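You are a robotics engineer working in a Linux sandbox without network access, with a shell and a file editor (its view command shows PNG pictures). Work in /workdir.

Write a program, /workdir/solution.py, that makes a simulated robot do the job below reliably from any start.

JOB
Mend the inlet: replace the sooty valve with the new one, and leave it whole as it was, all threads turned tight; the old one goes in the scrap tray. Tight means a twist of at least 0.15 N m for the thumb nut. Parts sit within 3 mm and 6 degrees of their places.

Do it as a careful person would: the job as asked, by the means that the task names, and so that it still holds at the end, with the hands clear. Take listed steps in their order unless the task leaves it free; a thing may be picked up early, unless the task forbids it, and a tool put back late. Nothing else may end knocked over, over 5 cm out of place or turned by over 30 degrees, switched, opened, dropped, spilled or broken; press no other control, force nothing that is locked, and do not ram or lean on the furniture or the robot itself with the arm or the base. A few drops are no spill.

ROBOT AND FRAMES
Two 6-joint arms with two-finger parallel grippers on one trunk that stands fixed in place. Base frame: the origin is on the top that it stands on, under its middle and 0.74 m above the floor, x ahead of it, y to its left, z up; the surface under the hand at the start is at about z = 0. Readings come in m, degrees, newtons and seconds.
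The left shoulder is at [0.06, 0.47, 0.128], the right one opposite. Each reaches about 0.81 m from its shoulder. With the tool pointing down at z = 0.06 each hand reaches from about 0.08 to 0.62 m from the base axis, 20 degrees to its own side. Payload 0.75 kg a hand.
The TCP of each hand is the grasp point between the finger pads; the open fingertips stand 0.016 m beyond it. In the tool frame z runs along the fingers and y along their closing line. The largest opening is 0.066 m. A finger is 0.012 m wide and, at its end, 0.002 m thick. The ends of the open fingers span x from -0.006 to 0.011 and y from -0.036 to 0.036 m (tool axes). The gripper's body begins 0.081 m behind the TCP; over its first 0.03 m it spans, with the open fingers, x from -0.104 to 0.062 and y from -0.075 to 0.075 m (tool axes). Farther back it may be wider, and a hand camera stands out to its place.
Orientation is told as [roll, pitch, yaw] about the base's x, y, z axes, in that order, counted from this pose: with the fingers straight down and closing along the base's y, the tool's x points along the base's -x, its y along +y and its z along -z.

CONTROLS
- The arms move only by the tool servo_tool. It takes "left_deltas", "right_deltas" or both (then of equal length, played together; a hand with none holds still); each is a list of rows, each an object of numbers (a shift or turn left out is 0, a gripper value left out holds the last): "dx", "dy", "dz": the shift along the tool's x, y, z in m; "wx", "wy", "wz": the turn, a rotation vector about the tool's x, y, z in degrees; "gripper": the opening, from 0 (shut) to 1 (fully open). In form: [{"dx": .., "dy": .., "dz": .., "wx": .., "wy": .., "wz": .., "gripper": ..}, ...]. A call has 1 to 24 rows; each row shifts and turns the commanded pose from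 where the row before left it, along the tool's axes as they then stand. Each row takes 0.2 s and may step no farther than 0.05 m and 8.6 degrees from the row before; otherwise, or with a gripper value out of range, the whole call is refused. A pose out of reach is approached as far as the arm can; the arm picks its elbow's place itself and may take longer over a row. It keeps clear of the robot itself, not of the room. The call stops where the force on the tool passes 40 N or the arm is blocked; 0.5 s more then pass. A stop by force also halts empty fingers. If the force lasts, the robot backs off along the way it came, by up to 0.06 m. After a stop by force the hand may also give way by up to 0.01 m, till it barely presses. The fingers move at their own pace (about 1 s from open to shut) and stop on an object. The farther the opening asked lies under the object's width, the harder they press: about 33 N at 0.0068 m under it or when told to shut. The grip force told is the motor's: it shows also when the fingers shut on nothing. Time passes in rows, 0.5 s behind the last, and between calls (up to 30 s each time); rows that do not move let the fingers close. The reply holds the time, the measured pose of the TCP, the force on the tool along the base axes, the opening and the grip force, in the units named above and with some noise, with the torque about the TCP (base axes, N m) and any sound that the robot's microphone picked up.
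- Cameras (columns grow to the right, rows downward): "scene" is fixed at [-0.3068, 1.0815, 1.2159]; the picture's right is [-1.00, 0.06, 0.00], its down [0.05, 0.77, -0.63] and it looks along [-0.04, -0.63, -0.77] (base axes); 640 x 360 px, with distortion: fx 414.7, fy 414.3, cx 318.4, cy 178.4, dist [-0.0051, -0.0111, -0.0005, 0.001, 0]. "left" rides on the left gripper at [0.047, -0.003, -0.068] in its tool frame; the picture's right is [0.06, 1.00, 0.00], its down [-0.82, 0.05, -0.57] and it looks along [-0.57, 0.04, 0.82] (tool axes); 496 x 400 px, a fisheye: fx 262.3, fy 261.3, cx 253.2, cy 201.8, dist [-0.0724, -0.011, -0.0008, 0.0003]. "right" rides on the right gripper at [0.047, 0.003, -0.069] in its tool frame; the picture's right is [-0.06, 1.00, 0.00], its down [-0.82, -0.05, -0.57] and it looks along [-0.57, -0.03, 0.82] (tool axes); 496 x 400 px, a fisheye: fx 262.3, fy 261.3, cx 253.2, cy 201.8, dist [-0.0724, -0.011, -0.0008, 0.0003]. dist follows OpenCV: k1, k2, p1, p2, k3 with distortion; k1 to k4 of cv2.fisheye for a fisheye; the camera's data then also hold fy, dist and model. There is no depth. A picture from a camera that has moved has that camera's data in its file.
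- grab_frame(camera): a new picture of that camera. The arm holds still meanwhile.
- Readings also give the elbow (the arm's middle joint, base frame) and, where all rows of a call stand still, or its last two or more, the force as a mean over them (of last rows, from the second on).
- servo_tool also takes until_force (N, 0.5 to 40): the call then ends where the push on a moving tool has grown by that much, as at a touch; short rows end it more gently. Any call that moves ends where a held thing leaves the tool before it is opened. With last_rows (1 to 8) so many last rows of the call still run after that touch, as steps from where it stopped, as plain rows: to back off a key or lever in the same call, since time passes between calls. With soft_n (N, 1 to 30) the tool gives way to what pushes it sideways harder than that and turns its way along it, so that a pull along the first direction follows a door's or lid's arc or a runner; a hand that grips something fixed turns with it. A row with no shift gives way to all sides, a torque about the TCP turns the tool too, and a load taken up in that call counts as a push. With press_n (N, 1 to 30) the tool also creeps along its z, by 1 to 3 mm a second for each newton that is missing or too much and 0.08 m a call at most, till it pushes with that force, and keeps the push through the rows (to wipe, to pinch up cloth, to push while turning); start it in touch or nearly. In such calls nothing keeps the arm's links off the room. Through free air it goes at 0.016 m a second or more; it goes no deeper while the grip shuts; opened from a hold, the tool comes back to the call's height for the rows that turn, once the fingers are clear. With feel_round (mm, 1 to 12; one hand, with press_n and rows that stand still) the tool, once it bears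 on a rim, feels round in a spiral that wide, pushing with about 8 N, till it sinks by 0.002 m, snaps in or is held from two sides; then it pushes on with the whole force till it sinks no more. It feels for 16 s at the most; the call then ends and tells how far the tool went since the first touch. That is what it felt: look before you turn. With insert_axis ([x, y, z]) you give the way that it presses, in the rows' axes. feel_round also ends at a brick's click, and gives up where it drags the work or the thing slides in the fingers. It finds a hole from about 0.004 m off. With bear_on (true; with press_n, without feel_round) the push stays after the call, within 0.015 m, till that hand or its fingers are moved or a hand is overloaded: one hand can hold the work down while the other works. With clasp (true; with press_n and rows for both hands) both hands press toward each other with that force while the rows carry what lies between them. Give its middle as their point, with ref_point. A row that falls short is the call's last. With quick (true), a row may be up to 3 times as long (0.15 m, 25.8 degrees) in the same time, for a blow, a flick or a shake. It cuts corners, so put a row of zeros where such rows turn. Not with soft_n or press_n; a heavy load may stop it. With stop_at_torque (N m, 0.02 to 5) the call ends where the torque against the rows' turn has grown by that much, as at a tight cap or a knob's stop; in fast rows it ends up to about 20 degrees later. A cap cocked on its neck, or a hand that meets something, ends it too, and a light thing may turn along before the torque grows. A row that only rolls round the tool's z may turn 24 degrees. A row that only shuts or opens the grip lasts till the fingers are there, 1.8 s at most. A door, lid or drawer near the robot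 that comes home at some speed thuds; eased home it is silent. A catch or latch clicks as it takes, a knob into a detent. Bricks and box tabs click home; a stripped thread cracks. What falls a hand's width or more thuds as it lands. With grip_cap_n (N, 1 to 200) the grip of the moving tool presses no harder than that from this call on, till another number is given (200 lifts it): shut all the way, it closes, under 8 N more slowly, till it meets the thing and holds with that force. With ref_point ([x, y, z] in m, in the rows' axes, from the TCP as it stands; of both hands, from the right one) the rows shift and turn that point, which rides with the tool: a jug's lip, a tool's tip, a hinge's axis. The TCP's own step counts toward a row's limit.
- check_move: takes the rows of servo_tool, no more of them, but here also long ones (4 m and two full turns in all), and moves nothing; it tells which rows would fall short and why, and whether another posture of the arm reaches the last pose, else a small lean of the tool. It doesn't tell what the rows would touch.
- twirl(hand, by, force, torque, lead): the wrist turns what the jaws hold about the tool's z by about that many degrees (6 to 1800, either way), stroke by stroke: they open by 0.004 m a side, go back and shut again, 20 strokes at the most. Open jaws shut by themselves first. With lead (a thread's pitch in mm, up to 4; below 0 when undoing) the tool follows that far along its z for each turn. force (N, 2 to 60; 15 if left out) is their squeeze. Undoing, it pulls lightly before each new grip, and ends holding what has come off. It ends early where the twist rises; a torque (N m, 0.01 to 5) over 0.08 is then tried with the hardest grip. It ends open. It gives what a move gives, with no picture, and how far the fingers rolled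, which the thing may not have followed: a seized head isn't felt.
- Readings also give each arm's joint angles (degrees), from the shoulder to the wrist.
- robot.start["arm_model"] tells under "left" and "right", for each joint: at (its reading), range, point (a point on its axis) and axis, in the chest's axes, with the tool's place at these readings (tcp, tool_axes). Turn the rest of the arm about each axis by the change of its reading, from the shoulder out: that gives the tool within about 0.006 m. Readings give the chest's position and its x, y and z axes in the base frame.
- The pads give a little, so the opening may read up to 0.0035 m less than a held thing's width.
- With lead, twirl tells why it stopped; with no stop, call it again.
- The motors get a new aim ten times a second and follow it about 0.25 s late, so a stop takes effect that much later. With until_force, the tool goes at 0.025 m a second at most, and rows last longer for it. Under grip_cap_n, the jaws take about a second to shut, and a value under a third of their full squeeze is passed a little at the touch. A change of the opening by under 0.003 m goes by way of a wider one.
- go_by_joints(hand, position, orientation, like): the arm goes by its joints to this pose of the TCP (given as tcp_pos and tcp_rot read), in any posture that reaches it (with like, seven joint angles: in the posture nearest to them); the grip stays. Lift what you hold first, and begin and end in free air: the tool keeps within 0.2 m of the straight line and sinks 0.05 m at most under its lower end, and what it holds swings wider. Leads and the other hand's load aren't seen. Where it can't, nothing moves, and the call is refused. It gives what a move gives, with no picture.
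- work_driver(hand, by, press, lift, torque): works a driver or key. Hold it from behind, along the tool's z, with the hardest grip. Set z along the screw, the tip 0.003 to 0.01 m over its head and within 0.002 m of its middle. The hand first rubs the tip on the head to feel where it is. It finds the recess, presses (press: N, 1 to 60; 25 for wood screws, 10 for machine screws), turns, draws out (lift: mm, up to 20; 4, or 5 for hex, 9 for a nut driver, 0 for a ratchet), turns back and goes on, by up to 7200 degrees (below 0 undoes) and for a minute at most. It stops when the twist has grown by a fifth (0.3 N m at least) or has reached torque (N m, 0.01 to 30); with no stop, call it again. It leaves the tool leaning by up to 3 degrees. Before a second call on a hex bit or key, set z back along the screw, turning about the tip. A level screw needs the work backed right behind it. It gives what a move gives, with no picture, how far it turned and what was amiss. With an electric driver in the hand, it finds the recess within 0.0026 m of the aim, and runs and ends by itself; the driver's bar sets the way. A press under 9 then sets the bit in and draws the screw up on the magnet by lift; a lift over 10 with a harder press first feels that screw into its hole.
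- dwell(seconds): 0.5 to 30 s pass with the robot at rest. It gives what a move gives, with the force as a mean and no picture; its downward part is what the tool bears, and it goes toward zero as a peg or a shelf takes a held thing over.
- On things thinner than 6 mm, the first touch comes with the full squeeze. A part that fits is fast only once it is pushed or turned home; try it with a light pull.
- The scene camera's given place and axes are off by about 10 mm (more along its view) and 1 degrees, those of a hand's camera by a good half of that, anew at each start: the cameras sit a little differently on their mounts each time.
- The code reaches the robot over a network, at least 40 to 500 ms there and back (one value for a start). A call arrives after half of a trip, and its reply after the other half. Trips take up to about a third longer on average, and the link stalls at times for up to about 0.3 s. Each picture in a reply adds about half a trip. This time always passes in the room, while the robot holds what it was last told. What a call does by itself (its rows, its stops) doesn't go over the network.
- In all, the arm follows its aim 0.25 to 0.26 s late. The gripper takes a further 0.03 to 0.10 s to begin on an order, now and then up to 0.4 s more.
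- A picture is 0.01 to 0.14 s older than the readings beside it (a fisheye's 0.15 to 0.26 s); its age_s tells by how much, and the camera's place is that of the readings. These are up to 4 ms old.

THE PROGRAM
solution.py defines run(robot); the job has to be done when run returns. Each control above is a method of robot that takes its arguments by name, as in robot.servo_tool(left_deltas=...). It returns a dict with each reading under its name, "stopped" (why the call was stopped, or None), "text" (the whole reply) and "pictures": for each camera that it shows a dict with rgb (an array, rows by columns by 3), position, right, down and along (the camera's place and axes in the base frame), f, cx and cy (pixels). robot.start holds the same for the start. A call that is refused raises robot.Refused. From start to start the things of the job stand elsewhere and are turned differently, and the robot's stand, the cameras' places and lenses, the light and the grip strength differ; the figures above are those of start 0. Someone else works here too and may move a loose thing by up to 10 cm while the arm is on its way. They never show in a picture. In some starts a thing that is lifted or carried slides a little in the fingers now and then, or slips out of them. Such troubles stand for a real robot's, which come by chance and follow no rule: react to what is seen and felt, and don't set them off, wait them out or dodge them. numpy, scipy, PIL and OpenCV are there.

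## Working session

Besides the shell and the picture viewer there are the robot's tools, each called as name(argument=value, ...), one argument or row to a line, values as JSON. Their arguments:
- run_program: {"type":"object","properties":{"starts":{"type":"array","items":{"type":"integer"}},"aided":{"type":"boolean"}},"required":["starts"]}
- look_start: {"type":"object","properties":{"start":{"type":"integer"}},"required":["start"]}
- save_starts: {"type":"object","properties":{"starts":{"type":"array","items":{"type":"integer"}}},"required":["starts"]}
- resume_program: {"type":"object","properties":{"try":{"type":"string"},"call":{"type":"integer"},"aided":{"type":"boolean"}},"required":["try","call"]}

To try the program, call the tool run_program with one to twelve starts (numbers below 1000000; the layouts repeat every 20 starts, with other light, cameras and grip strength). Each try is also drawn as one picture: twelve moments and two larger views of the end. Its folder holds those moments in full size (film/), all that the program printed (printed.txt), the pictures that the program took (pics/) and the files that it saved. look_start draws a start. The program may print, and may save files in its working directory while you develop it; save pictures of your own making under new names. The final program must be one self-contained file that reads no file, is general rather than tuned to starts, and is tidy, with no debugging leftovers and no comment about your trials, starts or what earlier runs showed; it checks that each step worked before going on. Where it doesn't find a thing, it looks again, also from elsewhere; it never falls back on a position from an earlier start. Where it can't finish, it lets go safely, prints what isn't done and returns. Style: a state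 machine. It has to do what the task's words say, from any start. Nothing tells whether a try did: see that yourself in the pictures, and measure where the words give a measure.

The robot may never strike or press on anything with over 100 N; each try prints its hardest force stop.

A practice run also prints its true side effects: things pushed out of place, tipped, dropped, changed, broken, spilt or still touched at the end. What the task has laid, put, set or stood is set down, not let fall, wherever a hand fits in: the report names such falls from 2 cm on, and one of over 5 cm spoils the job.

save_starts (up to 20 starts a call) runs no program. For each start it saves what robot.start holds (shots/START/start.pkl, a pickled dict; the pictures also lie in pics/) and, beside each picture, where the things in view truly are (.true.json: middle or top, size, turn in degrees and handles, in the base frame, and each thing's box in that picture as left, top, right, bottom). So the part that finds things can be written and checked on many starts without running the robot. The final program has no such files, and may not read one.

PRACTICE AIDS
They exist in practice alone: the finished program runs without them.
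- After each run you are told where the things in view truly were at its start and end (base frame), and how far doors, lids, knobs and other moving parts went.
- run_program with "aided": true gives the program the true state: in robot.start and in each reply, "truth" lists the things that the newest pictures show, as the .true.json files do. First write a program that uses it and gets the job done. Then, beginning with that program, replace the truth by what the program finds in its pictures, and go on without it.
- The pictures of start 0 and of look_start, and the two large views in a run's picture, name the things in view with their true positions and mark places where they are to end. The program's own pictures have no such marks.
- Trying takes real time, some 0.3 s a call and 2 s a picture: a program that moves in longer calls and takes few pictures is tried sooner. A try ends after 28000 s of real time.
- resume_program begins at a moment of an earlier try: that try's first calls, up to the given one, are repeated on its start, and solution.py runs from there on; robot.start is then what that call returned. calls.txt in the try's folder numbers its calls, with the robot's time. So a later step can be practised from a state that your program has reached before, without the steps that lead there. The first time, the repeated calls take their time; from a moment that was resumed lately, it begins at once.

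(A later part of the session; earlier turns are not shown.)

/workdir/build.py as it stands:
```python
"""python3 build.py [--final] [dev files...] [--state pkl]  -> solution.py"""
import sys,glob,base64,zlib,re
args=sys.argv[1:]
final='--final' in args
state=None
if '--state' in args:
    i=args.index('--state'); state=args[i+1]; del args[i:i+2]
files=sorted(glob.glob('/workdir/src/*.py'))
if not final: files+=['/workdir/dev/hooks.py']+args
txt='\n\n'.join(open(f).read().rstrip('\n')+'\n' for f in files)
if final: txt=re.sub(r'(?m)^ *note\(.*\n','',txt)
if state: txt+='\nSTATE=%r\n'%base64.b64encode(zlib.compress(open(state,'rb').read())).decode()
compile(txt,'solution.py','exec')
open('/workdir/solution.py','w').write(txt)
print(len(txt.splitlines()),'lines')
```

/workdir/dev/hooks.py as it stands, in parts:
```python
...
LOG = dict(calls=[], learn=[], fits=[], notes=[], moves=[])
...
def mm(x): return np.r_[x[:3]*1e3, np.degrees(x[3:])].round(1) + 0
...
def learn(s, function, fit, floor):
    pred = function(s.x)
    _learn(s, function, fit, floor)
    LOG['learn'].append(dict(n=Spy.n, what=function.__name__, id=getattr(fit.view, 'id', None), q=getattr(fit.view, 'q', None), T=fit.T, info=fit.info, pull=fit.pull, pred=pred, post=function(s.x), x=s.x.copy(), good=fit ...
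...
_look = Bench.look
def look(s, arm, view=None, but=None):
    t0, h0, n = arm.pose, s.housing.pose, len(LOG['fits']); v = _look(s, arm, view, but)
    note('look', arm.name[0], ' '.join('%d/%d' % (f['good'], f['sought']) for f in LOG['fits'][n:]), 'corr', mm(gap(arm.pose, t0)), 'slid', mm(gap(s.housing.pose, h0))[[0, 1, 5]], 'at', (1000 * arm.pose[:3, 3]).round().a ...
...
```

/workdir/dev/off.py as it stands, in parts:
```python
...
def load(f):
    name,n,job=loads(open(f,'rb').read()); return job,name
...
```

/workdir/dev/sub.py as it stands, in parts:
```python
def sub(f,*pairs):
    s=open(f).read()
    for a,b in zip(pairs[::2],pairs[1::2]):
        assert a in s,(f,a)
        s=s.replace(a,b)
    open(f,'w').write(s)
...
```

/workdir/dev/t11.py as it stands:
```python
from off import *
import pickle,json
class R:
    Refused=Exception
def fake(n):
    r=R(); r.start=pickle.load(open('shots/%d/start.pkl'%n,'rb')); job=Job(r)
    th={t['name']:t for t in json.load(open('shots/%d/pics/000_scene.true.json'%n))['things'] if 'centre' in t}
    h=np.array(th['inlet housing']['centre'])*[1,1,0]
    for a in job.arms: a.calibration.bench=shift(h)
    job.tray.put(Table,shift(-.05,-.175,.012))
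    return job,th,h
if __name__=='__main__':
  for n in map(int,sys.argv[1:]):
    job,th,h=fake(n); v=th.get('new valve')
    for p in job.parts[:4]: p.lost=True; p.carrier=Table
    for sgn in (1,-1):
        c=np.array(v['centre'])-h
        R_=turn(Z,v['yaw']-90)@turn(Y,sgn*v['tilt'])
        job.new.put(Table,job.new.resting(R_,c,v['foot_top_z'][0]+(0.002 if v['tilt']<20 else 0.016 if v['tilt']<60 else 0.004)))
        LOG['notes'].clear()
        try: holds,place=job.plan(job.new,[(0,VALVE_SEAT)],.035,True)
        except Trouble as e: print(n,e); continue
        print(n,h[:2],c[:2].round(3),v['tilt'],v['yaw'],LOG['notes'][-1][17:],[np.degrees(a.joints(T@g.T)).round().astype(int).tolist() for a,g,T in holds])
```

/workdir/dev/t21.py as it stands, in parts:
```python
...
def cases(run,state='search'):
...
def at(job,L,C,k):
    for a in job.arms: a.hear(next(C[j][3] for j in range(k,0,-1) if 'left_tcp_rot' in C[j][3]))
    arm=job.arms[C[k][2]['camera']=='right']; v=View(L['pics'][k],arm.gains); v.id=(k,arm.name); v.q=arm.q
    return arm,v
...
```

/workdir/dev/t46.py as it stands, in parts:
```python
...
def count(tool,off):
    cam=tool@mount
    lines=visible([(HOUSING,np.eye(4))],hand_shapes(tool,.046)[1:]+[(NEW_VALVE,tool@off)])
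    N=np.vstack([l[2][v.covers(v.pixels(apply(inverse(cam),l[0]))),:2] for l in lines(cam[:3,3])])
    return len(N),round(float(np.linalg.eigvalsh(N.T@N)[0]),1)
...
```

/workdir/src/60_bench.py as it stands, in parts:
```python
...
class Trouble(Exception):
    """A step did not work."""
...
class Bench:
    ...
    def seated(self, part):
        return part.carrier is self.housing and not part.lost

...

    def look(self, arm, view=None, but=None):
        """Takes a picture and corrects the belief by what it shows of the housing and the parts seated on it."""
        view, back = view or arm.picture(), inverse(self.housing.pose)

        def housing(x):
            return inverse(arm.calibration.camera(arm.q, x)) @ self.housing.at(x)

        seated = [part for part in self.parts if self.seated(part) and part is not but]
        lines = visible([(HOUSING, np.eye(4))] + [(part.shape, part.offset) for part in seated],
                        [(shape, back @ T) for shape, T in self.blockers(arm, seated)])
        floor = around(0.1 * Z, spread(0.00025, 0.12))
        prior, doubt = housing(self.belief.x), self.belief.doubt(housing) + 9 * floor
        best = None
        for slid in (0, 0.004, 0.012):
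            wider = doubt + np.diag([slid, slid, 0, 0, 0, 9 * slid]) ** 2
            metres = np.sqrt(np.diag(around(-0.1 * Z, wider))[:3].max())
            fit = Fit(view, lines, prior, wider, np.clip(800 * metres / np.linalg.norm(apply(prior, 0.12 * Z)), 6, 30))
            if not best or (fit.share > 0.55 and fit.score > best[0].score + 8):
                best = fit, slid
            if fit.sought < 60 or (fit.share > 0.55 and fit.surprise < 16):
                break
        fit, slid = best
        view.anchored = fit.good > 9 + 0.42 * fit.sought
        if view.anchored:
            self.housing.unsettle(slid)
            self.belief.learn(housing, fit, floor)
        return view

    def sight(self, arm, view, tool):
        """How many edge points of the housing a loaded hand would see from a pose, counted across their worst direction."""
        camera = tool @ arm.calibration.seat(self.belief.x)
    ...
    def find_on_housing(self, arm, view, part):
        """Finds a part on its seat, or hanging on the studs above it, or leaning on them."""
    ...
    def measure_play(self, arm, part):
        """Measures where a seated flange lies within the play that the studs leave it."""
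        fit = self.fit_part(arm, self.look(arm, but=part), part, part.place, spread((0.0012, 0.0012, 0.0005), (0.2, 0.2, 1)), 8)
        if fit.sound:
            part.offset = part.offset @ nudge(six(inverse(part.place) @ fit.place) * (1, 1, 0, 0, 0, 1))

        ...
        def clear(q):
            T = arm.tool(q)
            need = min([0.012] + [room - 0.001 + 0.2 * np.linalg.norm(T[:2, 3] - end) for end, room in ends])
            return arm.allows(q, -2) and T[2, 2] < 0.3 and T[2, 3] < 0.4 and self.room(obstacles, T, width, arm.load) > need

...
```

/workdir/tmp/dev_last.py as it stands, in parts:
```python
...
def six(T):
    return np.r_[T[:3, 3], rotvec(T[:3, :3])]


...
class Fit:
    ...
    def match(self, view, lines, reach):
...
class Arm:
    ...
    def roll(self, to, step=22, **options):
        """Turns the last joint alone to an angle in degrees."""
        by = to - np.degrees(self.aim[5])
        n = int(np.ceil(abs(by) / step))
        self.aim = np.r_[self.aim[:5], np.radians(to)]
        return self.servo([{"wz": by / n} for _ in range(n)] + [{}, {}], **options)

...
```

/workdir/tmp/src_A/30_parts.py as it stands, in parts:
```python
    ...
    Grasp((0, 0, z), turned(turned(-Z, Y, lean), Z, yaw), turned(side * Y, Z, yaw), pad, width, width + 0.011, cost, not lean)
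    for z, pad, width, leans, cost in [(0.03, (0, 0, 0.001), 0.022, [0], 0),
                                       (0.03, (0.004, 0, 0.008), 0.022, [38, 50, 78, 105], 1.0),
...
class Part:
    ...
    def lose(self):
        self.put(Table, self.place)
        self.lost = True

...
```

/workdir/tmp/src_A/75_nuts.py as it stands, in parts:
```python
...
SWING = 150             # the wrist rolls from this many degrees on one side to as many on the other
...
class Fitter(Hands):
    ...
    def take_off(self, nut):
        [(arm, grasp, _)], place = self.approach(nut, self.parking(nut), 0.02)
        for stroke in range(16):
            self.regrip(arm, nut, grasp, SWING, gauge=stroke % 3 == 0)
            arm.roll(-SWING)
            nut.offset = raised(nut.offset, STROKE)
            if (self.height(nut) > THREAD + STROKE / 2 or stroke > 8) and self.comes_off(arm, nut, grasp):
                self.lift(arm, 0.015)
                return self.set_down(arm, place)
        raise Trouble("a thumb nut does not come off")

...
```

```bash
cd /workdir; grep -v "  fit" runs/031_start330/notes.txt | sed -n 76,92p | cut -c1-170; sed -n 120,128p runs/031_start330/calls.txt | cut -c1-420
```

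```text
125 grip 0.019 [0. 0.4 -1.1] -0.03
127 pull [-1. -0.6 6.2] 0.0 -0.01
129 look r 6/168 42/191 143/198 corr [-0.3 -0.4 0. -0.1 0.1 0.] slid [13.6 9.9 3.1] at [-5 -42 172]
129 hold 0.0 [-3.7 0. -2. 0. -0.9 0.]
129 TROUBLE the thumb nut has slipped
129 == recover
134 == survey
136 look r 130/168 corr [-0.3 0.2 0.1 0. 0. 0.] slid [0. -0.1 0.] at [4 -82 233]
138 look r 95/119 corr [0. -0.3 0. -0.1 0. -0.1] slid [-0.1 -0.4 -0.1] at [8 -60 199]
141 look l 154/181 corr [0.5 0.3 1.2 -0.2 -0.1 0.] slid [0. -0.1 0.] at [23 70 236]
143 look l 122/144 corr [0. 0. 0. 0. 0.1 0.1] slid [-0.1 0.1 0.] at [9 68 197]
143 == search
146 look r 116/135 corr [-1.5 0.2 0.8 0. 0. 0.2] slid [0. 0. 0.] at [-61 -139 225]
146 fit thumb nut 31/32 moved [0.1 -0.5 -0.1 -0.7 0.9 0.1] tilt 1
146 fit thumb nut 30/32 moved [1.2 1.1 4.5 -1.2 1.2 -0.1] tilt 2
146 fit thumb nut 32/33 moved [-0.2 -0.9 -1.1 -0.5 0.8 0.] tilt 1
146 fit thumb nut 31/32 moved [-0.4 0. -3.9 -11. 6.1 1.2] tilt 1
120 314.7 s servo_tool
121 316.5 s servo_tool
122 320.4 s servo_tool
123 322.2 s servo_tool
124 326.1 s servo_tool
125 327.9 s servo_tool
126 330.1 s servo_tool
127 332.3 s servo_tool
128 334.4 s servo_tool
```

```bash
cd /workdir; cat > dev/t40.py <<'E'
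import pickle,glob,collections,sys
cnt=collections.Counter()
for f in sorted(glob.glob('/workdir/runs/0[23]*/log.pkl')):
    try: L=pickle.load(open(f,'rb'))
    except Exception as e:
        cnt['err']+=1; continue
    for n,name,k,c in L['calls']:
        rows=k.get('left_deltas') or k.get('right_deltas')
        if rows and set(rows[0])=={'wz'} and 'stop_at_torque' not in k:
            cnt['roll']+=1
            if c['stopped']: print(f.split('/')[3],n,round(rows[0]['wz']),c['stopped'][:80])
print(cnt)
E
cd dev; sed -n 1,30p off.py; python3 t40.py
```

```text
"""offline: from off import *; job,name=load('runs/007_start0/state_013.pkl')"""
import glob,sys,os
sys.path.insert(0,'/workdir/dev')
for _f in sorted(glob.glob('/workdir/src/*.py'))+['/workdir/dev/hooks.py']: exec(compile(open(_f).read(),_f,'exec'))
from mont import mont
def load(f):
    name,n,job=loads(open(f,'rb').read()); return job,name
def runlog(run):
    d=sorted(glob.glob('/workdir/runs/%s*'%run))[0]; L=pickle.load(open(d+'/log.pkl','rb'))
    num=lambda f:int(os.path.basename(f).split('_')[0])
    fs=[f for f in sorted(glob.glob(d+'/pics/*.png'),key=num) if num(f)>0]
    cs=[c for c in L['calls'] if c[1]=='grab_frame']; L['pics']={}
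    for f,c in zip(fs[-len(cs):],cs):
        p=dict(list(c[3]['pictures'].values())[0]); p['rgb']=cv2.imread(f)[:,:,::-1].copy(); L['pics'][c[0]]=p
    return L
def drawfit(v,fits,s=2,lines=None):
    im=cv2.resize(np.clip(v.rgb[:,:,::-1],0,255).astype(np.uint8),None,fx=s,fy=s,interpolation=cv2.INTER_CUBIC)
    for f in fits:
        if lines:
            for l in lines(inverse(f.T)[:3,3]):
                for a in v.pixels(apply(f.T,l[0])): cv2.circle(im,tuple(((a+.5)*s-.5).round().astype(int)),1,(255,0,255),-1)
        for a,e in zip(v.pixels(apply(f.T,f.points)),f.misses):
            cv2.circle(im,tuple(((a+.5)*s-.5).round().astype(int)),1,(0,255,0) if abs(e)<.7 else (0,255,255) if e>0 else (0,0,255),-1)
    return im
def wire(im,v,T,pts,s,col=(255,0,255),closed=True):
    pts=np.asarray(pts,float)
    if closed: pts=np.vstack([pts,pts[:1]])
    q=np.vstack([np.linspace(a,b,8) for a,b in zip(pts,pts[1:])])
    cv2.polylines(im,[(((v.pixels(apply(T,q))+.5)*s-.5)*8).round().astype(np.int32)],False,col,1,cv2.LINE_AA,shift=3)
def zoom(v,s): return cv2.resize(np.clip(v.rgb[:,:,::-1],0,255).astype(np.uint8),None,fx=s,fy=s,interpolation=cv2.INTER_CUBIC)
031_start330 126 -21 stopped in row 8 (right hand): the held thing left the tool; the commanded pose 
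Counter({'roll': 3919})
```

```bash
cd /workdir; PYTHONPATH=dev python3 - <<'E'
from sub import *
sub('src/30_parts.py','(0.03, (0, 0, 0.001), 0.022, [0], 0)','(0.03, (0, 0, 0.0028), 0.022, [0], 0)')
sub('src/75_nuts.py','''            arm.roll(-SWING)
            nut.offset''','''            if not arm.roll(-SWING):
                nut.lose()
                raise Trouble(f"the turning of a thumb nut was stopped: {arm.stopped}")
            nut.offset''')
sub('src/60_bench.py','''    def look(self, arm, view=None, but=None):
        """Takes a picture and corrects the belief by what it shows of the housing and the parts seated on it."""''',
'''    def look(self, arm, view=None, but=()):
        """Takes a picture and corrects the belief by what it shows of the housing and the parts seated on it.

        As a lost part may cover these, the housing alone serves then.
        """''',
'self.seated(part) and part is not but]','self.seated(part) and part not in but]',
'''            self.belief.learn(housing, fit, floor)
        return view
''','''            self.belief.learn(housing, fit, floor)
        elif seated and any(part.lost for part in self.parts):
            return self.look(arm, view, self.parts)
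        return view
''','but=part)','but=[part])')
sub('dev/hooks.py','def look(s, arm, view=None, but=None):','def look(s, arm, view=None, but=()):')
E
cd dev; cat > t41.py <<'E'
from t21 import *
run='031_start327'
for n,k,job,L,C,h in cases(run,'survey'):
    if n<200: continue
    arm,v=at(job,L,C,k)
    LOG['notes'].clear()
    job.look(arm,v); print(n,k,v.anchored,LOG['notes'])
    part=job.manifold
    print(job.find_on_housing(arm,v,part), job.seated(part), mm(six(part.place)))
    if n>256: break
E
python3 t41.py
```

```text
250 252 True ['0 look r 78/95 corr [-1.2 0.6 -0.3 0. 0. 0.2] slid [0. 0. 0.] at [9 -61 235]', '0 look r 78/193 78/193 78/193 78/95 corr [-1.2 0.6 -0.3 0. 0. 0.2] slid [0. 0. 0.] at [9 -61 235]']
True True [ -0.8  -0.5 111.    0.    0.    0.1]
256 258 True ['0 look r 77/94 corr [0.4 -0.3 -0.2 0. 0. -0.1] slid [-0.4 0.7 -0.1] at [12 -63 234]', '0 look r 76/191 77/191 76/191 77/94 corr [0.4 -0.3 -0.2 0. 0. -0.1] slid [-0.4 0.7 -0.1] at [12 -63 234]']
True True [  0.8  -1.8 111.    0.    0.   -0.1]
262 264 True ['0 look r 79/95 corr [-0.6 0.1 -0.3 -0.1 0. 0.1] slid [0.7 -0.5 -0.1] at [9 -61 235]', '0 look r 79/193 79/193 78/193 79/95 corr [-0.6 0.1 -0.3 -0.1 0. 0.1] slid [0.7 -0.5 -0.1] at [9 -61 235]']
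True True [ -0.1  -1.1 111.    0.    0.   -0.1]
```

```bash
cd /workdir; python3 build.py; cd dev; (timeout 500 python3 mock.py layouts 6 2>&1 | tail -5 | cut -c1-200) & (timeout 500 python3 mock.py layouts 10 2>&1 | tail -5 | cut -c1-200); wait
```

```text
2165 lines
6 [-0.36 -0.02] 0.40 0.34 0.47 0.39 0.37 0.49 0.39 0.33 | [-210 240 0] [-165 -160 0] [14 330 0] [ 13s
10 [-0.36 -0.02] 0.35 0.34 0.31 0.39 0.48 0.33 0.37 0.33 | [-210 160 0] [-165 -160 0] [-151 -40 0] 22s
```

run_program(
  starts=[340,341,342,343,344,346,347,350,351,356,358,370],
  aided=true,
)

```text
start 340: the program ran to its end; ended at 1080 s after 440 calls; force stops 0; side effects: none; picture: runs/032_start340/film.png
truly, at the start (base frame, m): new valve middle [0.248, 0.078, 0.03], turned -173.0 degrees; inlet manifold middle [0.246, -0.08, 0.13], turned -90.0 degrees; thumb nut middle [0.26, -0.042, 0.135], turned -90.0 degrees; thumb nut middle [0.26, -0.118, 0.135], turned -90.0 degrees; sooty valve middle [0.26, -0.08, 0.094], turned -90.0 degrees; scrap tray top [0.21, -0.255, 0.016], turned -90.0 degrees; scrap tray middle [0.21, -0.255, 0.027], turned -90.0 degrees; inlet housing middle [0.26, -0.08, 0.07], turned -90.0 degrees; reed valve board middle [0.26, -0.08, 0.021], turned -90.0 degrees; reed valve leaflet middle [0.517, -0.046, 0.133], turned -91.0 degrees; workshop manual middle [0.505, -0.48, 0.009], turned -84.0 degrees
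truly, at the end (base frame, m): new valve middle [0.261, -0.079, 0.094], turned 90.0 degrees; inlet manifold middle [0.246, -0.079, 0.13], turned -90.0 degrees; thumb nut middle [0.26, -0.041, 0.135], turned 23.0 degrees; thumb nut middle [0.26, -0.117, 0.135], turned 106.0 degrees; sooty valve middle [0.211, -0.252, 0.033], turned -89.0 degrees; scrap tray top [0.21, -0.254, 0.016], turned -90.0 degrees; workshop manual middle [0.505, -0.48, 0.009], turned -84.0 degrees; scrap tray middle [0.21, -0.254, 0.027], turned -90.0 degrees; mug middle [0.55, -0.65, 0.048], turned -130.0 degrees
unscrew: the right arm was stopped: stopped in row 11 (right hand): the held thing left the tool; the commanded pose is now the measured one
Done: the new valve is in, both nuts are tight and the sooty valve lies in the scrap tray.
calls 440 pics 76 cpu 120

start 341: the program ran to its end; ended at 1009 s after 440 calls; force stops 0; side effects: none; picture: runs/032_start341/film.png
truly, at the start (base frame, m): new valve middle [0.205, 0.18, 0.024], turned -6.0 degrees; inlet manifold middle [0.195, 0.02, 0.13], turned -90.0 degrees; thumb nut middle [0.21, 0.058, 0.135], turned -90.0 degrees; thumb nut middle [0.21, -0.018, 0.135], turned -90.0 degrees; sooty valve middle [0.21, 0.02, 0.094], turned -90.0 degrees; scrap tray top [0.16, -0.155, 0.016], turned -90.0 degrees; inlet housing middle [0.21, 0.02, 0.07], turned -90.0 degrees; reed valve leaflet middle [0.455, 0.086, 0.133], turned -87.0 degrees; scrap tray middle [0.16, -0.155, 0.027], turned -90.0 degrees; reed valve board middle [0.21, 0.02, 0.021], turned -90.0 degrees
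truly, at the end (base frame, m): new valve middle [0.21, 0.02, 0.094], turned -90.0 degrees; inlet manifold middle [0.196, 0.02, 0.13], turned -90.0 degrees; thumb nut middle [0.211, 0.057, 0.135], turned 8.0 degrees; thumb nut middle [0.21, -0.019, 0.135], turned 42.0 degrees; sooty valve middle [0.162, -0.154, 0.033], turned -90.0 degrees; scrap tray top [0.16, -0.155, 0.016], turned -90.0 degrees; workshop manual middle [0.455, -0.38, 0.009], turned -84.0 degrees; mug middle [0.5, -0.55, 0.048], turned -130.0 degrees; scrap tray middle [0.16, -0.155, 0.027], turned -90.0 degrees
Done: the new valve is in, both nuts are tight and the sooty valve lies in the scrap tray.
calls 440 pics 74 cpu 112

start 342: the program ran to its end; ended at 1157 s after 450 calls; force stops 0; side effects: none; picture: runs/032_start342/film.png
truly, at the start (base frame, m): new valve middle [0.082, 0.172, 0.021], turned 110.0 degrees; inlet manifold middle [0.196, -0.03, 0.13], turned -90.0 degrees; thumb nut middle [0.21, 0.008, 0.135], turned -90.0 degrees; thumb nut middle [0.21, -0.068, 0.135], turned -90.0 degrees; sooty valve middle [0.21, -0.03, 0.094], turned -90.0 degrees; scrap tray top [0.16, -0.205, 0.016], turned -90.0 degrees; inlet housing middle [0.21, -0.03, 0.07], turned -90.0 degrees; reed valve leaflet middle [0.452, -0.079, 0.133], turned -89.0 degrees; scrap tray middle [0.16, -0.205, 0.027], turned -90.0 degrees; reed valve board middle [0.21, -0.03, 0.021], turned -90.0 degrees; workshop manual middle [0.455, -0.43, 0.009], turned -84.0 degrees
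truly, at the end (base frame, m): new valve middle [0.211, -0.03, 0.094], turned -90.0 degrees; inlet manifold middle [0.196, -0.029, 0.13], turned -90.0 degrees; thumb nut middle [0.21, 0.008, 0.135], turned 127.0 degrees; thumb nut middle [0.21, -0.068, 0.135], turned 62.0 degrees; sooty valve middle [0.162, -0.203, 0.033], turned -89.0 degrees; scrap tray top [0.16, -0.205, 0.016], turned -90.0 degrees; workshop manual middle [0.455, -0.43, 0.009], turned -84.0 degrees; mug middle [0.5, -0.6, 0.048], turned -130.0 degrees; scrap tray middle [0.16, -0.205, 0.027], turned -90.0 degrees
Done: the new valve is in, both nuts are tight and the sooty valve lies in the scrap tray.
calls 450 pics 76 cpu 125

start 343: the program ran to its end; ended at 1153 s after 488 calls; force stops 0; side effects: none; picture: runs/032_start343/film.png
truly, at the start (base frame, m): new valve middle [0.215, 0.238, 0.024], turned 43.0 degrees; inlet manifold middle [0.295, 0.02, 0.13], turned -90.0 degrees; thumb nut middle [0.31, 0.058, 0.135], turned -90.0 degrees; thumb nut middle [0.31, -0.018, 0.135], turned -90.0 degrees; sooty valve middle [0.31, 0.02, 0.094], turned -90.0 degrees; scrap tray top [0.26, -0.155, 0.016], turned -90.0 degrees; scrap tray middle [0.26, -0.155, 0.027], turned -90.0 degrees; inlet housing middle [0.31, 0.02, 0.07], turned -90.0 degrees; reed valve board middle [0.31, 0.02, 0.021], turned -90.0 degrees; reed valve leaflet middle [0.567, 0.043, 0.133], turned -91.0 degrees
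truly, at the end (base frame, m): new valve middle [0.311, 0.022, 0.094], turned -90.0 degrees; inlet manifold middle [0.296, 0.022, 0.13], turned -90.0 degrees; thumb nut middle [0.31, 0.059, 0.135], turned 54.0 degrees; thumb nut middle [0.311, -0.017, 0.135], turned 56.0 degrees; sooty valve middle [0.263, -0.151, 0.033], turned -90.0 degrees; scrap tray top [0.26, -0.154, 0.016], turned -90.0 degrees; workshop manual middle [0.555, -0.38, 0.009], turned -84.0 degrees; mug middle [0.6, -0.55, 0.048], turned -130.0 degrees; scrap tray middle [0.26, -0.154, 0.027], turned -90.0 degrees
Done: the new valve is in, both nuts are tight and the sooty valve lies in the scrap tray.
calls 488 pics 81 cpu 129

start 344: the program ran to its end; ended at 1087 s after 434 calls; force stops 0; side effects: none; picture: runs/032_start344/film.png
truly, at the start (base frame, m): new valve middle [0.342, 0.258, 0.024], turned 152.0 degrees; inlet manifold middle [0.295, 0.02, 0.13], turned -90.0 degrees; thumb nut middle [0.31, 0.058, 0.135], turned -90.0 degrees; thumb nut middle [0.31, -0.018, 0.135], turned -90.0 degrees; sooty valve middle [0.31, 0.02, 0.094], turned -90.0 degrees; scrap tray top [0.26, -0.155, 0.016], turned -90.0 degrees; inlet housing middle [0.31, 0.02, 0.07], turned -90.0 degrees; scrap tray middle [0.26, -0.155, 0.027], turned -90.0 degrees; reed valve board middle [0.31, 0.02, 0.021], turned -90.0 degrees; reed valve leaflet middle [0.551, 0.028, 0.133], turned -91.0 degrees
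truly, at the end (base frame, m): new valve middle [0.311, 0.02, 0.094], turned -90.0 degrees; inlet manifold middle [0.296, 0.021, 0.13], turned -90.0 degrees; thumb nut middle [0.31, 0.059, 0.135], turned 115.0 degrees; thumb nut middle [0.311, -0.017, 0.135], turned 50.0 degrees; sooty valve middle [0.26, -0.153, 0.033], turned -89.0 degrees; scrap tray top [0.261, -0.154, 0.016], turned -90.0 degrees; workshop manual middle [0.555, -0.38, 0.009], turned -84.0 degrees; mug middle [0.6, -0.55, 0.048], turned -130.0 degrees; scrap tray middle [0.261, -0.154, 0.027], turned -90.0 degrees
Done: the new valve is in, both nuts are tight and the sooty valve lies in the scrap tray.
calls 434 pics 71 cpu 91

start 346: the program ran to its end; ended at 1027 s after 448 calls; force stops 0; side effects: none; picture: runs/032_start346/film.png
truly, at the start (base frame, m): new valve middle [0.246, 0.077, 0.029], turned 74.0 degrees; inlet manifold middle [0.345, 0.02, 0.13], turned -90.0 degrees; thumb nut middle [0.36, 0.058, 0.135], turned -90.0 degrees; thumb nut middle [0.36, -0.018, 0.135], turned -90.0 degrees; sooty valve middle [0.36, 0.02, 0.094], turned -90.0 degrees; scrap tray top [0.31, -0.155, 0.016], turned -90.0 degrees; inlet housing middle [0.36, 0.02, 0.07], turned -90.0 degrees; scrap tray middle [0.31, -0.155, 0.027], turned -90.0 degrees; reed valve board middle [0.36, 0.02, 0.021], turned -90.0 degrees; reed valve leaflet middle [0.608, -0.001, 0.133], turned -94.0 degrees
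truly, at the end (base frame, m): new valve middle [0.361, 0.018, 0.094], turned 90.0 degrees; inlet manifold middle [0.347, 0.018, 0.13], turned -90.0 degrees; thumb nut middle [0.36, 0.057, 0.135], turned -26.0 degrees; thumb nut middle [0.36, -0.019, 0.135], turned -103.0 degrees; sooty valve middle [0.312, -0.154, 0.033], turned -90.0 degrees; scrap tray top [0.31, -0.156, 0.016], turned -90.0 degrees; scrap tray middle [0.31, -0.156, 0.027], turned -90.0 degrees; workshop manual middle [0.605, -0.38, 0.009], turned -84.0 degrees; mug middle [0.65, -0.55, 0.048], turned -130.0 degrees
Done: the new valve is in, both nuts are tight and the sooty valve lies in the scrap tray.
calls 448 pics 71 cpu 87

start 347: the program ran to its end; ended at 1568 s after 581 calls; force stops 0; side effects: none; picture: runs/032_start347/film.png
truly, at the start (base frame, m): new valve middle [0.229, 0.234, 0.021], turned 174.0 degrees; inlet manifold middle [0.195, -0.03, 0.13], turned -90.0 degrees; thumb nut middle [0.21, 0.008, 0.135], turned -90.0 degrees; thumb nut middle [0.21, -0.068, 0.135], turned -90.0 degrees; sooty valve middle [0.21, -0.03, 0.094], turned -90.0 degrees; scrap tray top [0.16, -0.205, 0.016], turned -90.0 degrees; reed valve leaflet middle [0.454, -0.088, 0.133], turned -93.0 degrees; inlet housing middle [0.21, -0.03, 0.07], turned -90.0 degrees; scrap tray middle [0.16, -0.205, 0.027], turned -90.0 degrees; reed valve board middle [0.21, -0.03, 0.021], turned -90.0 degrees; workshop manual middle [0.455, -0.43, 0.009], turned -84.0 degrees
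truly, at the end (base frame, m): new valve middle [0.21, -0.028, 0.094], turned 90.0 degrees; inlet manifold middle [0.195, -0.028, 0.13], turned -90.0 degrees; thumb nut middle [0.21, 0.01, 0.135], turned -174.0 degrees; thumb nut middle [0.21, -0.066, 0.135], turned -32.0 degrees; sooty valve middle [0.162, -0.202, 0.033], turned -90.0 degrees; scrap tray top [0.16, -0.203, 0.016], turned -90.0 degrees; workshop manual middle [0.455, -0.43, 0.009], turned -84.0 degrees; mug middle [0.5, -0.6, 0.048], turned -130.0 degrees; scrap tray middle [0.16, -0.203, 0.027], turned -90.0 degrees
unscrew: the right arm was stopped: stopped in row 14 (right hand): the held thing left the tool; the commanded pose is now the measured one
fit_valve: the left arm was stopped: stopped in row 9 (left hand): the held thing left the tool; the commanded pose is now the measured one
start_nut: the right arm was stopped: stopped in row 10 (right hand): the held thing left the tool; the commanded pose is now the measured one
Done: the new valve is in, both nuts are tight and the sooty valve lies in the scrap tray.
calls 581 pics 106 cpu 331

start 350: the program ran to its end; ended at 1124 s after 448 calls; force stops 0; side effects: none; picture: runs/032_start350/film.png
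truly, at the start (base frame, m): new valve middle [0.38, 0.165, 0.024], turned 30.0 degrees; inlet manifold middle [0.345, 0.02, 0.13], turned -90.0 degrees; thumb nut middle [0.36, 0.058, 0.135], turned -90.0 degrees; thumb nut middle [0.36, -0.018, 0.135], turned -90.0 degrees; sooty valve middle [0.36, 0.02, 0.094], turned -90.0 degrees; scrap tray top [0.31, -0.155, 0.016], turned -90.0 degrees; inlet housing middle [0.36, 0.02, 0.07], turned -90.0 degrees; scrap tray middle [0.31, -0.155, 0.027], turned -90.0 degrees; reed valve board middle [0.36, 0.02, 0.021], turned -90.0 degrees; reed valve leaflet middle [0.614, 0.015, 0.133], turned -89.0 degrees
truly, at the end (base frame, m): new valve middle [0.36, 0.019, 0.094], turned 90.0 degrees; inlet manifold middle [0.346, 0.018, 0.13], turned -90.0 degrees; thumb nut middle [0.36, 0.057, 0.135], turned 115.0 degrees; thumb nut middle [0.36, -0.019, 0.135], turned 35.0 degrees; sooty valve middle [0.312, -0.153, 0.033], turned -90.0 degrees; scrap tray top [0.31, -0.155, 0.016], turned -90.0 degrees; scrap tray middle [0.31, -0.155, 0.027], turned -90.0 degrees; workshop manual middle [0.605, -0.38, 0.009], turned -84.0 degrees; mug middle [0.65, -0.55, 0.048], turned -130.0 degrees
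Done: the new valve is in, both nuts are tight and the sooty valve lies in the scrap tray.
calls 448 pics 73 cpu 134

start 351: the program ran to its end; ended at 1116 s after 474 calls; force stops 0; side effects: none; picture: runs/032_start351/film.png
truly, at the start (base frame, m): new valve middle [0.086, 0.134, 0.012], turned -92.0 degrees; inlet manifold middle [0.245, -0.03, 0.13], turned -90.0 degrees; thumb nut middle [0.26, 0.008, 0.135], turned -90.0 degrees; thumb nut middle [0.26, -0.068, 0.135], turned -90.0 degrees; sooty valve middle [0.26, -0.03, 0.094], turned -90.0 degrees; scrap tray top [0.21, -0.205, 0.016], turned -90.0 degrees; inlet housing middle [0.26, -0.03, 0.07], turned -90.0 degrees; scrap tray middle [0.21, -0.205, 0.027], turned -90.0 degrees; reed valve board middle [0.26, -0.03, 0.021], turned -90.0 degrees; reed valve leaflet middle [0.508, -0.009, 0.133], turned -91.0 degrees
truly, at the end (base frame, m): new valve middle [0.26, -0.029, 0.094], turned -90.0 degrees; inlet manifold middle [0.245, -0.029, 0.13], turned -91.0 degrees; thumb nut middle [0.26, 0.008, 0.135], turned 116.0 degrees; thumb nut middle [0.26, -0.068, 0.135], turned 59.0 degrees; sooty valve middle [0.21, -0.203, 0.033], turned -90.0 degrees; scrap tray top [0.21, -0.205, 0.016], turned -90.0 degrees; workshop manual middle [0.505, -0.43, 0.009], turned -84.0 degrees; mug middle [0.55, -0.6, 0.048], turned -130.0 degrees; scrap tray middle [0.21, -0.205, 0.027], turned -90.0 degrees
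Done: the new valve is in, both nuts are tight and the sooty valve lies in the scrap tray.
calls 474 pics 81 cpu 132

start 356: the program ran to its end; ended at 1178 s after 474 calls; force stops 0; side effects: none; picture: runs/032_start356/film.png
truly, at the start (base frame, m): new valve middle [0.087, 0.05, 0.012], turned 100.0 degrees; inlet manifold middle [0.245, 0.02, 0.13], turned -90.0 degrees; thumb nut middle [0.26, 0.058, 0.135], turned -90.0 degrees; thumb nut middle [0.26, -0.018, 0.135], turned -90.0 degrees; sooty valve middle [0.26, 0.02, 0.094], turned -90.0 degrees; scrap tray top [0.21, -0.155, 0.016], turned -90.0 degrees; inlet housing middle [0.26, 0.02, 0.07], turned -90.0 degrees; scrap tray middle [0.21, -0.155, 0.027], turned -90.0 degrees; reed valve board middle [0.26, 0.02, 0.021], turned -90.0 degrees; reed valve leaflet middle [0.504, 0.045, 0.133], turned -91.0 degrees; workshop manual middle [0.505, -0.38, 0.009], turned -84.0 degrees
truly, at the end (base frame, m): new valve middle [0.261, 0.019, 0.094], turned -90.0 degrees; inlet manifold middle [0.246, 0.019, 0.13], turned -90.0 degrees; thumb nut middle [0.26, -0.019, 0.135], turned -63.0 degrees; thumb nut middle [0.261, 0.057, 0.135], turned 106.0 degrees; sooty valve middle [0.21, -0.153, 0.033], turned -90.0 degrees; scrap tray top [0.211, -0.155, 0.016], turned -90.0 degrees; workshop manual middle [0.505, -0.38, 0.009], turned -84.0 degrees; mug middle [0.55, -0.55, 0.048], turned -130.0 degrees; scrap tray middle [0.211, -0.155, 0.027], turned -90.0 degrees
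Done: the new valve is in, both nuts are tight and the sooty valve lies in the scrap tray.
calls 474 pics 82 cpu 247

start 358: the program ran to its end; ended at 1132 s after 480 calls; force stops 0; side effects: none; picture: runs/032_start358/film.png
truly, at the start (base frame, m): new valve middle [0.216, 0.131, 0.029], turned -177.0 degrees; inlet manifold middle [0.245, 0.02, 0.13], turned -90.0 degrees; thumb nut middle [0.26, 0.058, 0.135], turned -90.0 degrees; thumb nut middle [0.26, -0.018, 0.135], turned -90.0 degrees; sooty valve middle [0.26, 0.02, 0.094], turned -90.0 degrees; scrap tray top [0.21, -0.155, 0.016], turned -90.0 degrees; inlet housing middle [0.26, 0.02, 0.07], turned -90.0 degrees; scrap tray middle [0.21, -0.155, 0.027], turned -90.0 degrees; reed valve board middle [0.26, 0.02, 0.021], turned -90.0 degrees; reed valve leaflet middle [0.507, -0.008, 0.133], turned -89.0 degrees
truly, at the end (base frame, m): new valve middle [0.261, 0.021, 0.094], turned 90.0 degrees; inlet manifold middle [0.246, 0.021, 0.13], turned -91.0 degrees; thumb nut middle [0.26, 0.058, 0.135], turned 63.0 degrees; thumb nut middle [0.26, -0.018, 0.135], turned 116.0 degrees; sooty valve middle [0.212, -0.153, 0.033], turned -90.0 degrees; scrap tray top [0.21, -0.155, 0.016], turned -90.0 degrees; workshop manual middle [0.505, -0.38, 0.009], turned -84.0 degrees; mug middle [0.55, -0.55, 0.048], turned -130.0 degrees; scrap tray middle [0.21, -0.155, 0.027], turned -90.0 degrees
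Done: the new valve is in, both nuts are tight and the sooty valve lies in the scrap tray.
calls 480 pics 80 cpu 144

start 370: the program ran to its end; ended at 1176 s after 463 calls; force stops 0; side effects: none; picture: runs/032_start370/film.png
truly, at the start (base frame, m): new valve middle [0.38, 0.165, 0.024], turned 30.0 degrees; inlet manifold middle [0.345, 0.02, 0.13], turned -90.0 degrees; thumb nut middle [0.36, 0.058, 0.135], turned -90.0 degrees; thumb nut middle [0.36, -0.018, 0.135], turned -90.0 degrees; sooty valve middle [0.36, 0.02, 0.094], turned -90.0 degrees; scrap tray top [0.31, -0.155, 0.016], turned -90.0 degrees; scrap tray middle [0.31, -0.155, 0.027], turned -90.0 degrees; inlet housing middle [0.36, 0.02, 0.07], turned -90.0 degrees; reed valve board middle [0.36, 0.02, 0.021], turned -90.0 degrees; reed valve leaflet middle [0.614, 0.015, 0.133], turned -89.0 degrees
truly, at the end (base frame, m): new valve middle [0.36, 0.021, 0.094], turned -91.0 degrees; inlet manifold middle [0.346, 0.021, 0.13], turned -90.0 degrees; thumb nut middle [0.36, 0.059, 0.135], turned 87.0 degrees; thumb nut middle [0.36, -0.017, 0.135], turned -26.0 degrees; sooty valve middle [0.312, -0.152, 0.033], turned -90.0 degrees; scrap tray top [0.31, -0.155, 0.016], turned -90.0 degrees; scrap tray middle [0.31, -0.155, 0.027], turned -90.0 degrees; workshop manual middle [0.605, -0.38, 0.009], turned -84.0 degrees; mug middle [0.65, -0.55, 0.048], turned -130.0 degrees
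Done: the new valve is in, both nuts are tight and the sooty valve lies in the scrap tray.
calls 463 pics 75 cpu 127
```

```bash
cd /workdir; for s in 340 347; do echo == $s; grep -n -B9 -A1 "TROUBLE" runs/032_start$s/notes.txt | grep -v "  fit" | cut -c1-150; done; echo; grep -h " grip " runs/032_*/notes.txt | awk '{print $3}' | sort | uniq -c; echo; grep -h " hold 0.0\(19\|20\)" runs/032_*/notes.txt | awk '{print $3}' | sort | uniq -c
```

```text
== 340
77-110 gauge 4.8
78-113 grip 0.0202 [0.4 0. 1.1] 0.03
79-117 grip 0.0202 [0. 0.4 0.8] -0.01
80-121 grip 0.0202 [-0.2 0.2 -0.6] 0.01
81-123 pull [-0.5 -0.4 3.1] 0.0202 -0.03
82-125 look r 127/171 corr [0. 0.1 0.1 0. 0. 0.] slid [-0.2 0.1 0.] at [-3 -40 170]
83-125 fit thumb nut 72/87 moved [0.1 0. -1.9 0.5 -0.8 0.1] tilt 1
84-125 fit thumb nut 73/83 moved [0.2 0.1 -1.8 0.5 -0.7 0.] tilt 1
85-125 hold 0.0202 [-0.2 0. 0.6 0. 0.7 -0.1]
86:127 TROUBLE the right arm was stopped: stopped in row 11 (right hand): the held thing left the tool; the commanded pose is now the measured one
87-127 == recover
== 347
76-116 gauge 4.6
77-117 grip 0.0202 [0. 0.5 -0.5] 0.03
78-121 grip 0.0204 [-0.1 0.2 -0.6] 0.0
79-125 grip 0.0202 [0.2 0.2 -1.] 0.05
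80-127 pull [-0.1 0.1 4.] 0.0202 -0.02
81-129 look r 118/168 corr [0. 0.2 0.2 0.1 0. 0.] slid [-0.3 0. 0.] at [-1 -39 170]
82-129 fit thumb nut 61/81 moved [0. 0.1 -1.2 0.7 -0.8 -0.2] tilt 1
83-129 fit thumb nut 60/81 moved [0. 0.1 -1.1 0.7 -0.7 -0.2] tilt 1
84-129 hold 0.0202 [-0.5 -0.1 -0.5 0. 0.9 0.2]
85:131 TROUBLE the right arm was stopped: stopped in row 14 (right hand): the held thing left the tool; the commanded pose is now the measured one
86-131 == recover
--
151-193 == fit_valve
152-193 plan new valve left g26 [20. 275. 22.] right g56 [-19. 202. 128.] to [-1. -0. 104.] cpu 10.6
153-197 look l 0/0 corr [0. 0. 0. 0. 0. 0.] slid [0. 0. 0.] at [-45 279 70]
154-197 fit new valve 59/73 moved [-1.9 -3.6 4.1 0. 3.5 0.3] tilt 81
155-202 close 0.0065 0.007
156-205 look l 0/0 corr [0. 0. 0. 0. 0. 0.] slid [0. 0. 0.] at [-21 278 69]
157-205 fit new valve 63/83 moved [-0.1 -0.3 0.5 -0.4 0.8 0.4] tilt 81
158-205 fit new valve 62/82 moved [0. -0.2 0.3 -0.3 0.4 0.3] tilt 81
159-205 hold 0.0065 [0.5 0.3 -0.8 -0.2 -0.8 -0.6]
160:206 TROUBLE the left arm was stopped: stopped in row 9 (left hand): the held thing left the tool; the commanded pose is now the measured one
161-206 == recover
--
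358-414 lies thumb nut [0.9 1.7 0.7 -0.2 0. -0.8]
359-414 == start_nut
360-414 plan thumb nut right g9 [1. -328. 1.] to [-1. -37. 117.] cpu 1.3
361-417 look r 0/0 corr [0. 0. 0. 0. 0. 0.] slid [0. 0. 0.] at [0 -329 72]
362-417 fit thumb nut 61/62 moved [-0.5 3.4 0. 0.1 -0.5 -2.] tilt 1
363-421 close 0.0206 0.022
364-424 look r 0/0 corr [0. 0. 0. 0. 0. 0.] slid [0. 0. 0.] at [-3 -327 59]
365-424 fit thumb nut 59/64 moved [-0.3 -0.6 -11.6 -0.4 0.3 -0.2] tilt 1
366-424 hold 0.0204 [0.3 0. 11.7 0.1 0.6 0.2]
367:425 TROUBLE the right arm was stopped: stopped in row 10 (right hand): the held thing left the tool; the commanded pose is now the measured one
368-425 == recover

      1 0.0182
      2 0.0187
      3 0.0189
      4 0.019
      5 0.0191
      2 0.0192
      1 0.0194
     61 0.0201
     82 0.0202
     69 0.0203
     79 0.0204
     64 0.0205
      7 0.0206

     21 0.0201
     37 0.0202
     39 0.0203
     48 0.0204
     26 0.0205
      7 0.0206
      2 0.0209
```

```bash
cd /workdir; for d in runs/032_*; do echo -n "$(basename $d) "; python3 - "$d" <<'E'
import sys,re,numpy as np
t=open(sys.argv[1]+'/notes.txt').read().split('== tighten')[1:]
print([round(float(np.mean([float(l.split()[-2]) for l in b.split('\n') if ' wring ' in l][-3:])),2) for b in t], 'over', open(sys.argv[1]+'/notes.txt').read().count(' over '))
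E
done; cat runs/032_start347/printed.txt | cut -c1-200
```

```text
032_start340 [0.26, 0.26] over 5
032_start341 [0.26, 0.25] over 4
032_start342 [0.24, 0.25] over 4
032_start343 [0.25, 0.27] over 8
032_start344 [0.25, 0.26] over 4
032_start346 [0.26, 0.27] over 4
032_start347 [0.27, 0.28] over 4
032_start350 [0.24, 0.27] over 4
032_start351 [0.27, 0.24] over 6
032_start356 [0.28, 0.24] over 4
032_start358 [0.27, 0.26] over 7
032_start370 [0.28, 0.24] over 4
unscrew: the right arm was stopped: stopped in row 14 (right hand): the held thing left the tool; the commanded pose is now the measured one
fit_valve: the left arm was stopped: stopped in row 9 (left hand): the held thing left the tool; the commanded pose is now the measured one
start_nut: the right arm was stopped: stopped in row 10 (right hand): the held thing left the tool; the commanded pose is now the measured one
Done: the new valve is in, both nuts are tight and the sooty valve lies in the scrap tray.
calls 581 pics 106 cpu 331
```

```bash
cd /workdir; python3 - <<'E'
import glob,re,numpy as np
for f in sorted(glob.glob('runs/0[23]*/notes.txt')):
    L=[l for l in open(f).read().split('\n') if l]
    last=0
    for i,l in enumerate(L):
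        m=re.match(r'(\d+) hold (\S+) \[(.*)\]',l)
        if ' close ' in l or ' pull ' in l: last=0
        if m:
            x=np.array(m[3].split(),float); d=np.linalg.norm(x[:3])
            if abs(x[2])>6.5 and not last and abs(x[4])<10:
                last=1
                nxt=next((k for k in L[i+1:] if 'TROUBLE' in k or '==' in k),'')
                print(f.split('/')[1],m[1],m[2],x[[0,2,4]],'->',nxt[:4],nxt[-75:])
E
```

```text
021_start13 541 0.0116 [ 0.9 -7.8  7.2] -> 609  609 == tighten
021_start16 213 0.0451 [-0.5  6.7 -1.1] -> 229  229 == fit_manifold
021_start30 311 0.0061 [ 0.2 -6.7 -4.6] -> 314  314 TROUBLE dropped the new valve
022_start47 139 0.0202 [0.1 8.9 1.1] -> 148  148 == survey
022_start51 176 0.0451 [ 1.2  6.7 -1.9] -> 187  187 == fit_valve
022_start52 379 0.023 [ 2.  -7.1 -0.4] -> 396  adings are from after the stop); the commanded pose is now the measured one
023_start60 344 0.0203 [-1.1  9.9  1.7] -> 352  352 == survey
029_start216 297 0.002 [ 1.4 22.6  1.3] -> 297  297 TROUBLE the thumb nut has slipped
031_start323 394 0.0203 [ 2.4 14.7 -4.1] -> 402  402 == survey
031_start329 305 0.0206 [ 1.2 15.6  0.4] -> 313  313 == survey
031_start331 451 0.0203 [-0.4 15.7  0.1] -> 470  470 == tighten
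032_start340 361 0.0202 [-1.1 13.3 -0.3] -> 375  375 == tighten
032_start347 404 0.0206 [  6.4 -11.   -9. ] -> 414  414 == start_nut
032_start347 424 0.0204 [ 0.3 11.7  0.6] -> 425  ): the held thing left the tool; the commanded pose is now the measured one
```

```bash
cd /workdir; sed -n '/^3[5-9][0-9] \|^4[0-4][0-9] /p' runs/032_start347/notes.txt | grep -v "  fit" | sed -n '20,75p' | cut -c1-140; echo; sed -n '/^3[45][0-9] \|^36[0-9] /p' runs/032_start340/notes.txt | cut -c1-140 | tail -22
```

```text
395 gauge -0.8
395 == start_nut
395 plan thumb nut none at [-20.4 -282.9 3.4 18.3 77.5 36.4] cpu 1.4
395 == rearrange
395 plan thumb nut right g9 [-0. -330. 0.] to [-1. -37. 117.] cpu 1.3
395 plan thumb nut right g268 [-20. -283. 3.] to [-0. -330. 0.] cpu 2.2
398 look r 7/10 corr [0. 0. 0. 0. 0. 0.] slid [0. 0. 0.] at [35 -287 54]
398 fit thumb nut 52/62 moved [-1.7 0.3 2.5 0.2 2.7 -1.1] tilt 81
401 close 0.0211 0.022
404 look r 7/9 corr [0. 0. 0. 0. 0. 0.] slid [0. 0. 0.] at [16 -280 45]
404 fit thumb nut 43/64 moved [-0.3 -0.7 -0.2 -0.4 0.6 0.8] tilt 81
404 fit thumb nut 40/64 moved [-0.3 0.1 0.3 -0.1 0.4 0.] tilt 81
404 fit thumb nut 50/67 moved [2.2 -1.7 6.4 1.3 -8.8 -2.] tilt 72
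404 fit thumb nut 49/71 moved [2.1 -1.6 6.2 0.8 -8.5 -2.] tilt 72
404 fit thumb nut 48/65 moved [2.2 -1.7 6.4 1.3 -8.9 -2.] tilt 72
404 fit thumb nut 49/75 moved [-0.2 -0.7 0.1 -0.6 0.1 0.7] tilt 81
404 fit thumb nut 43/62 moved [-0.3 -0.7 -0.1 -0.3 0.5 0.6] tilt 81
404 fit thumb nut 49/68 moved [2.2 -1.7 6.3 1.1 -8.8 -2.1] tilt 72
404 fit thumb nut 49/81 moved [0.9 -2.6 8.7 -2.5 11.4 3.5] tilt 92
404 fit thumb nut 48/66 moved [2.2 -1.7 6.4 1.3 -8.8 -2.] tilt 72
404 fit thumb nut 42/73 moved [-1. 2.7 -6.7 2.5 -13.7 -5.5] tilt 67
404 fit thumb nut 47/63 moved [2.2 -1.7 6.4 1.4 -8.9 -2.] tilt 72
404 fit thumb nut 48/64 moved [2.2 -1.7 6.4 1.3 -8.9 -2.] tilt 72
404 fit thumb nut 48/65 moved [2.2 -1.7 6.4 1.3 -8.9 -2.] tilt 72
404 fit thumb nut 42/66 moved [2.2 -2. 7.3 0.7 -5. -0.7] tilt 76
404 fit thumb nut 46/73 moved [0.9 -1. 3. -0.4 -4.7 -0.9] tilt 76
404 fit thumb nut 41/71 moved [2.2 -2. 7.2 0.7 -5.4 -0.9] tilt 75
404 fit thumb nut 45/75 moved [1.7 -2. 7.2 -0.7 -1.1 0.2] tilt 80
404 fit thumb nut 48/86 moved [1. -2.5 8.6 -2.4 10.7 3.3] tilt 92
404 fit thumb nut 48/65 moved [2.2 -1.7 6.4 1.3 -8.9 -2.] tilt 72
404 fit thumb nut 46/75 moved [-1. 2.6 -6.8 2.7 -14.2 -5.5] tilt 66
404 fit thumb nut 49/66 moved [2.2 -1.7 6.4 1.3 -8.9 -2.] tilt 72
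404 fit thumb nut 47/65 moved [2.2 -1.7 6.4 1.4 -8.9 -2.] tilt 72
404 fit thumb nut 44/67 moved [-1.1 -2.6 7.3 0. -0.9 0.3] tilt 80
404 fit thumb nut 38/64 moved [0.8 -3.5 11.9 -3.6 20. 6.1] tilt 101
404 fit thumb nut 45/72 moved [-1.5 -2.4 6.5 -1.7 5.6 2.] tilt 86
404 hold 0.0206 [6.4 0.3 -11. 0.4 -9. -0.5]
407 look r 8/12 corr [0. 0. 0. 0. 0. 0.] slid [0. 0. 0.] at [0 -326 59]
407 fit thumb nut 47/80 moved [-0.3 0.9 -0.7 -1.8 -2.2 -0.2] tilt 3
407 fit thumb nut 47/81 moved [-0.2 0.7 -0.6 -1.5 -1.9 -0.2] tilt 2
407 fit thumb nut 45/75 moved [-2.1 4.7 -3.8 -8.2 -4. 0.] tilt 9
407 fit thumb nut 41/66 moved [-2.5 6.2 -5. -10.5 -5.8 -0.2] tilt 12
407 fit thumb nut 40/70 moved [-0.5 1.1 2.7 0.5 -0.1 0.3] tilt 1
407 fit thumb nut 41/73 moved [-3.1 7.2 -4.8 -2.5 -1.6 -0.1] tilt 3
407 fit thumb nut 43/69 moved [-3.7 9. -6.3 -5.6 -3.5 0.1] tilt 6
407 fit thumb nut 47/83 moved [-1.3 3. 2.1 7.9 1.6 -0.2] tilt 9
407 fit thumb nut 41/69 moved [-0.5 1.1 2.7 0.5 -0.1 0.4] tilt 1
407 fit thumb nut 46/74 moved [-0.9 2.2 -1.8 -3.9 -2.7 -0.4] tilt 4
407 fit thumb nut 42/70 moved [-0.8 1.9 -1.5 -3.2 -2.2 -0.2] tilt 4
407 fit thumb nut 42/74 moved [0.2 -0.3 2.9 -11.4 -6.3 0.2] tilt 13
407 fit thumb nut 38/69 moved [-1.1 2.4 2.1 7.8 3.3 0.2] tilt 9
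407 fit thumb nut 38/64 moved [0. 0.2 -4.1 -8.9 -4.7 0.1] tilt 10
407 fit thumb nut 56/83 moved [-1.5 3.3 -2.7 -5.8 -3.1 -0.6] tilt 6
407 fit thumb nut 49/79 moved [-0.2 0.7 -4.1 -9.4 -4.9 -0.4] tilt 10
407 hold 0.0206 [4.8 1. -8.7 1.2 -6.4 -1.3]
411 set down thumb nut [0.6 2.3 3.1 0.5 0.7 -0.8]

349 fit thumb nut 65/67 moved [-0.5 -0.1 -0.4 0. -0.7 0.] tilt 1
349 gauge -0.5
349 == start_nut
349 plan thumb nut right g0 [55. -139. 10.] to [-0. -37. 117.] cpu 1.5
352 look r 39/65 corr [0.1 0.1 0.1 0. 0. -0.1] slid [0. 0. 0.] at [57 -137 84]
352 fit thumb nut 66/66 moved [-0.1 0.3 0.9 0.1 0.3 -0.4] tilt 1
355 close 0.0209 0.022
358 look r 15/53 corr [0. 0. 0. 0. 0. 0.] slid [0. 0. 0.] at [54 -139 67]
358 fit thumb nut 79/86 moved [0.1 -0.2 0. -0.5 0.3 -0.6] tilt 2
358 fit thumb nut 79/86 moved [0.1 -0.2 0. -0.5 0.3 -0.6] tilt 2
358 hold 0.0205 [-1.2 0. 0.1 0.4 0.3 0.6]
361 look r 157/225 corr [0.5 0. -0.7 0. 0.2 0.2] slid [-0.3 0. 0.1] at [9 -41 169]
361 fit thumb nut 46/59 moved [-0.1 -0.3 -13.1 -0.3 0.6 0.4] tilt 1
361 fit thumb nut 55/68 moved [-0.2 -0.3 -13.2 -0.2 0.5 0.4] tilt 1
361 hold 0.0202 [-1.1 -0.1 13.3 0.4 -0.3 0.2]
362 look r 105/137 corr [-0.1 0.3 -0.1 0. 0. 0.] slid [0. 0. 0.] at [8 -41 169]
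362 fit manifold 53/82 moved [-0.4 0.3 0. -0.1 0. 0.3] tilt 0
364 look r 142/222 corr [-0.4 -0.1 -0.1 0. 0. -0.1] slid [-0.1 0. -0.1] at [-5 -33 176]
364 fit thumb nut 54/60 moved [0. -0.1 -0.3 0.1 -0.4 0.1] tilt 0
364 fit thumb nut 53/60 moved [-0.1 0. -0.4 0.2 -0.3 0.1] tilt 0
364 hold 0.0202 [-1.4 -0.1 13.7 0.4 0.1 0.1]
368 over [-0.2 -0.8 2.7 0.1 0.1 -0.1]
```

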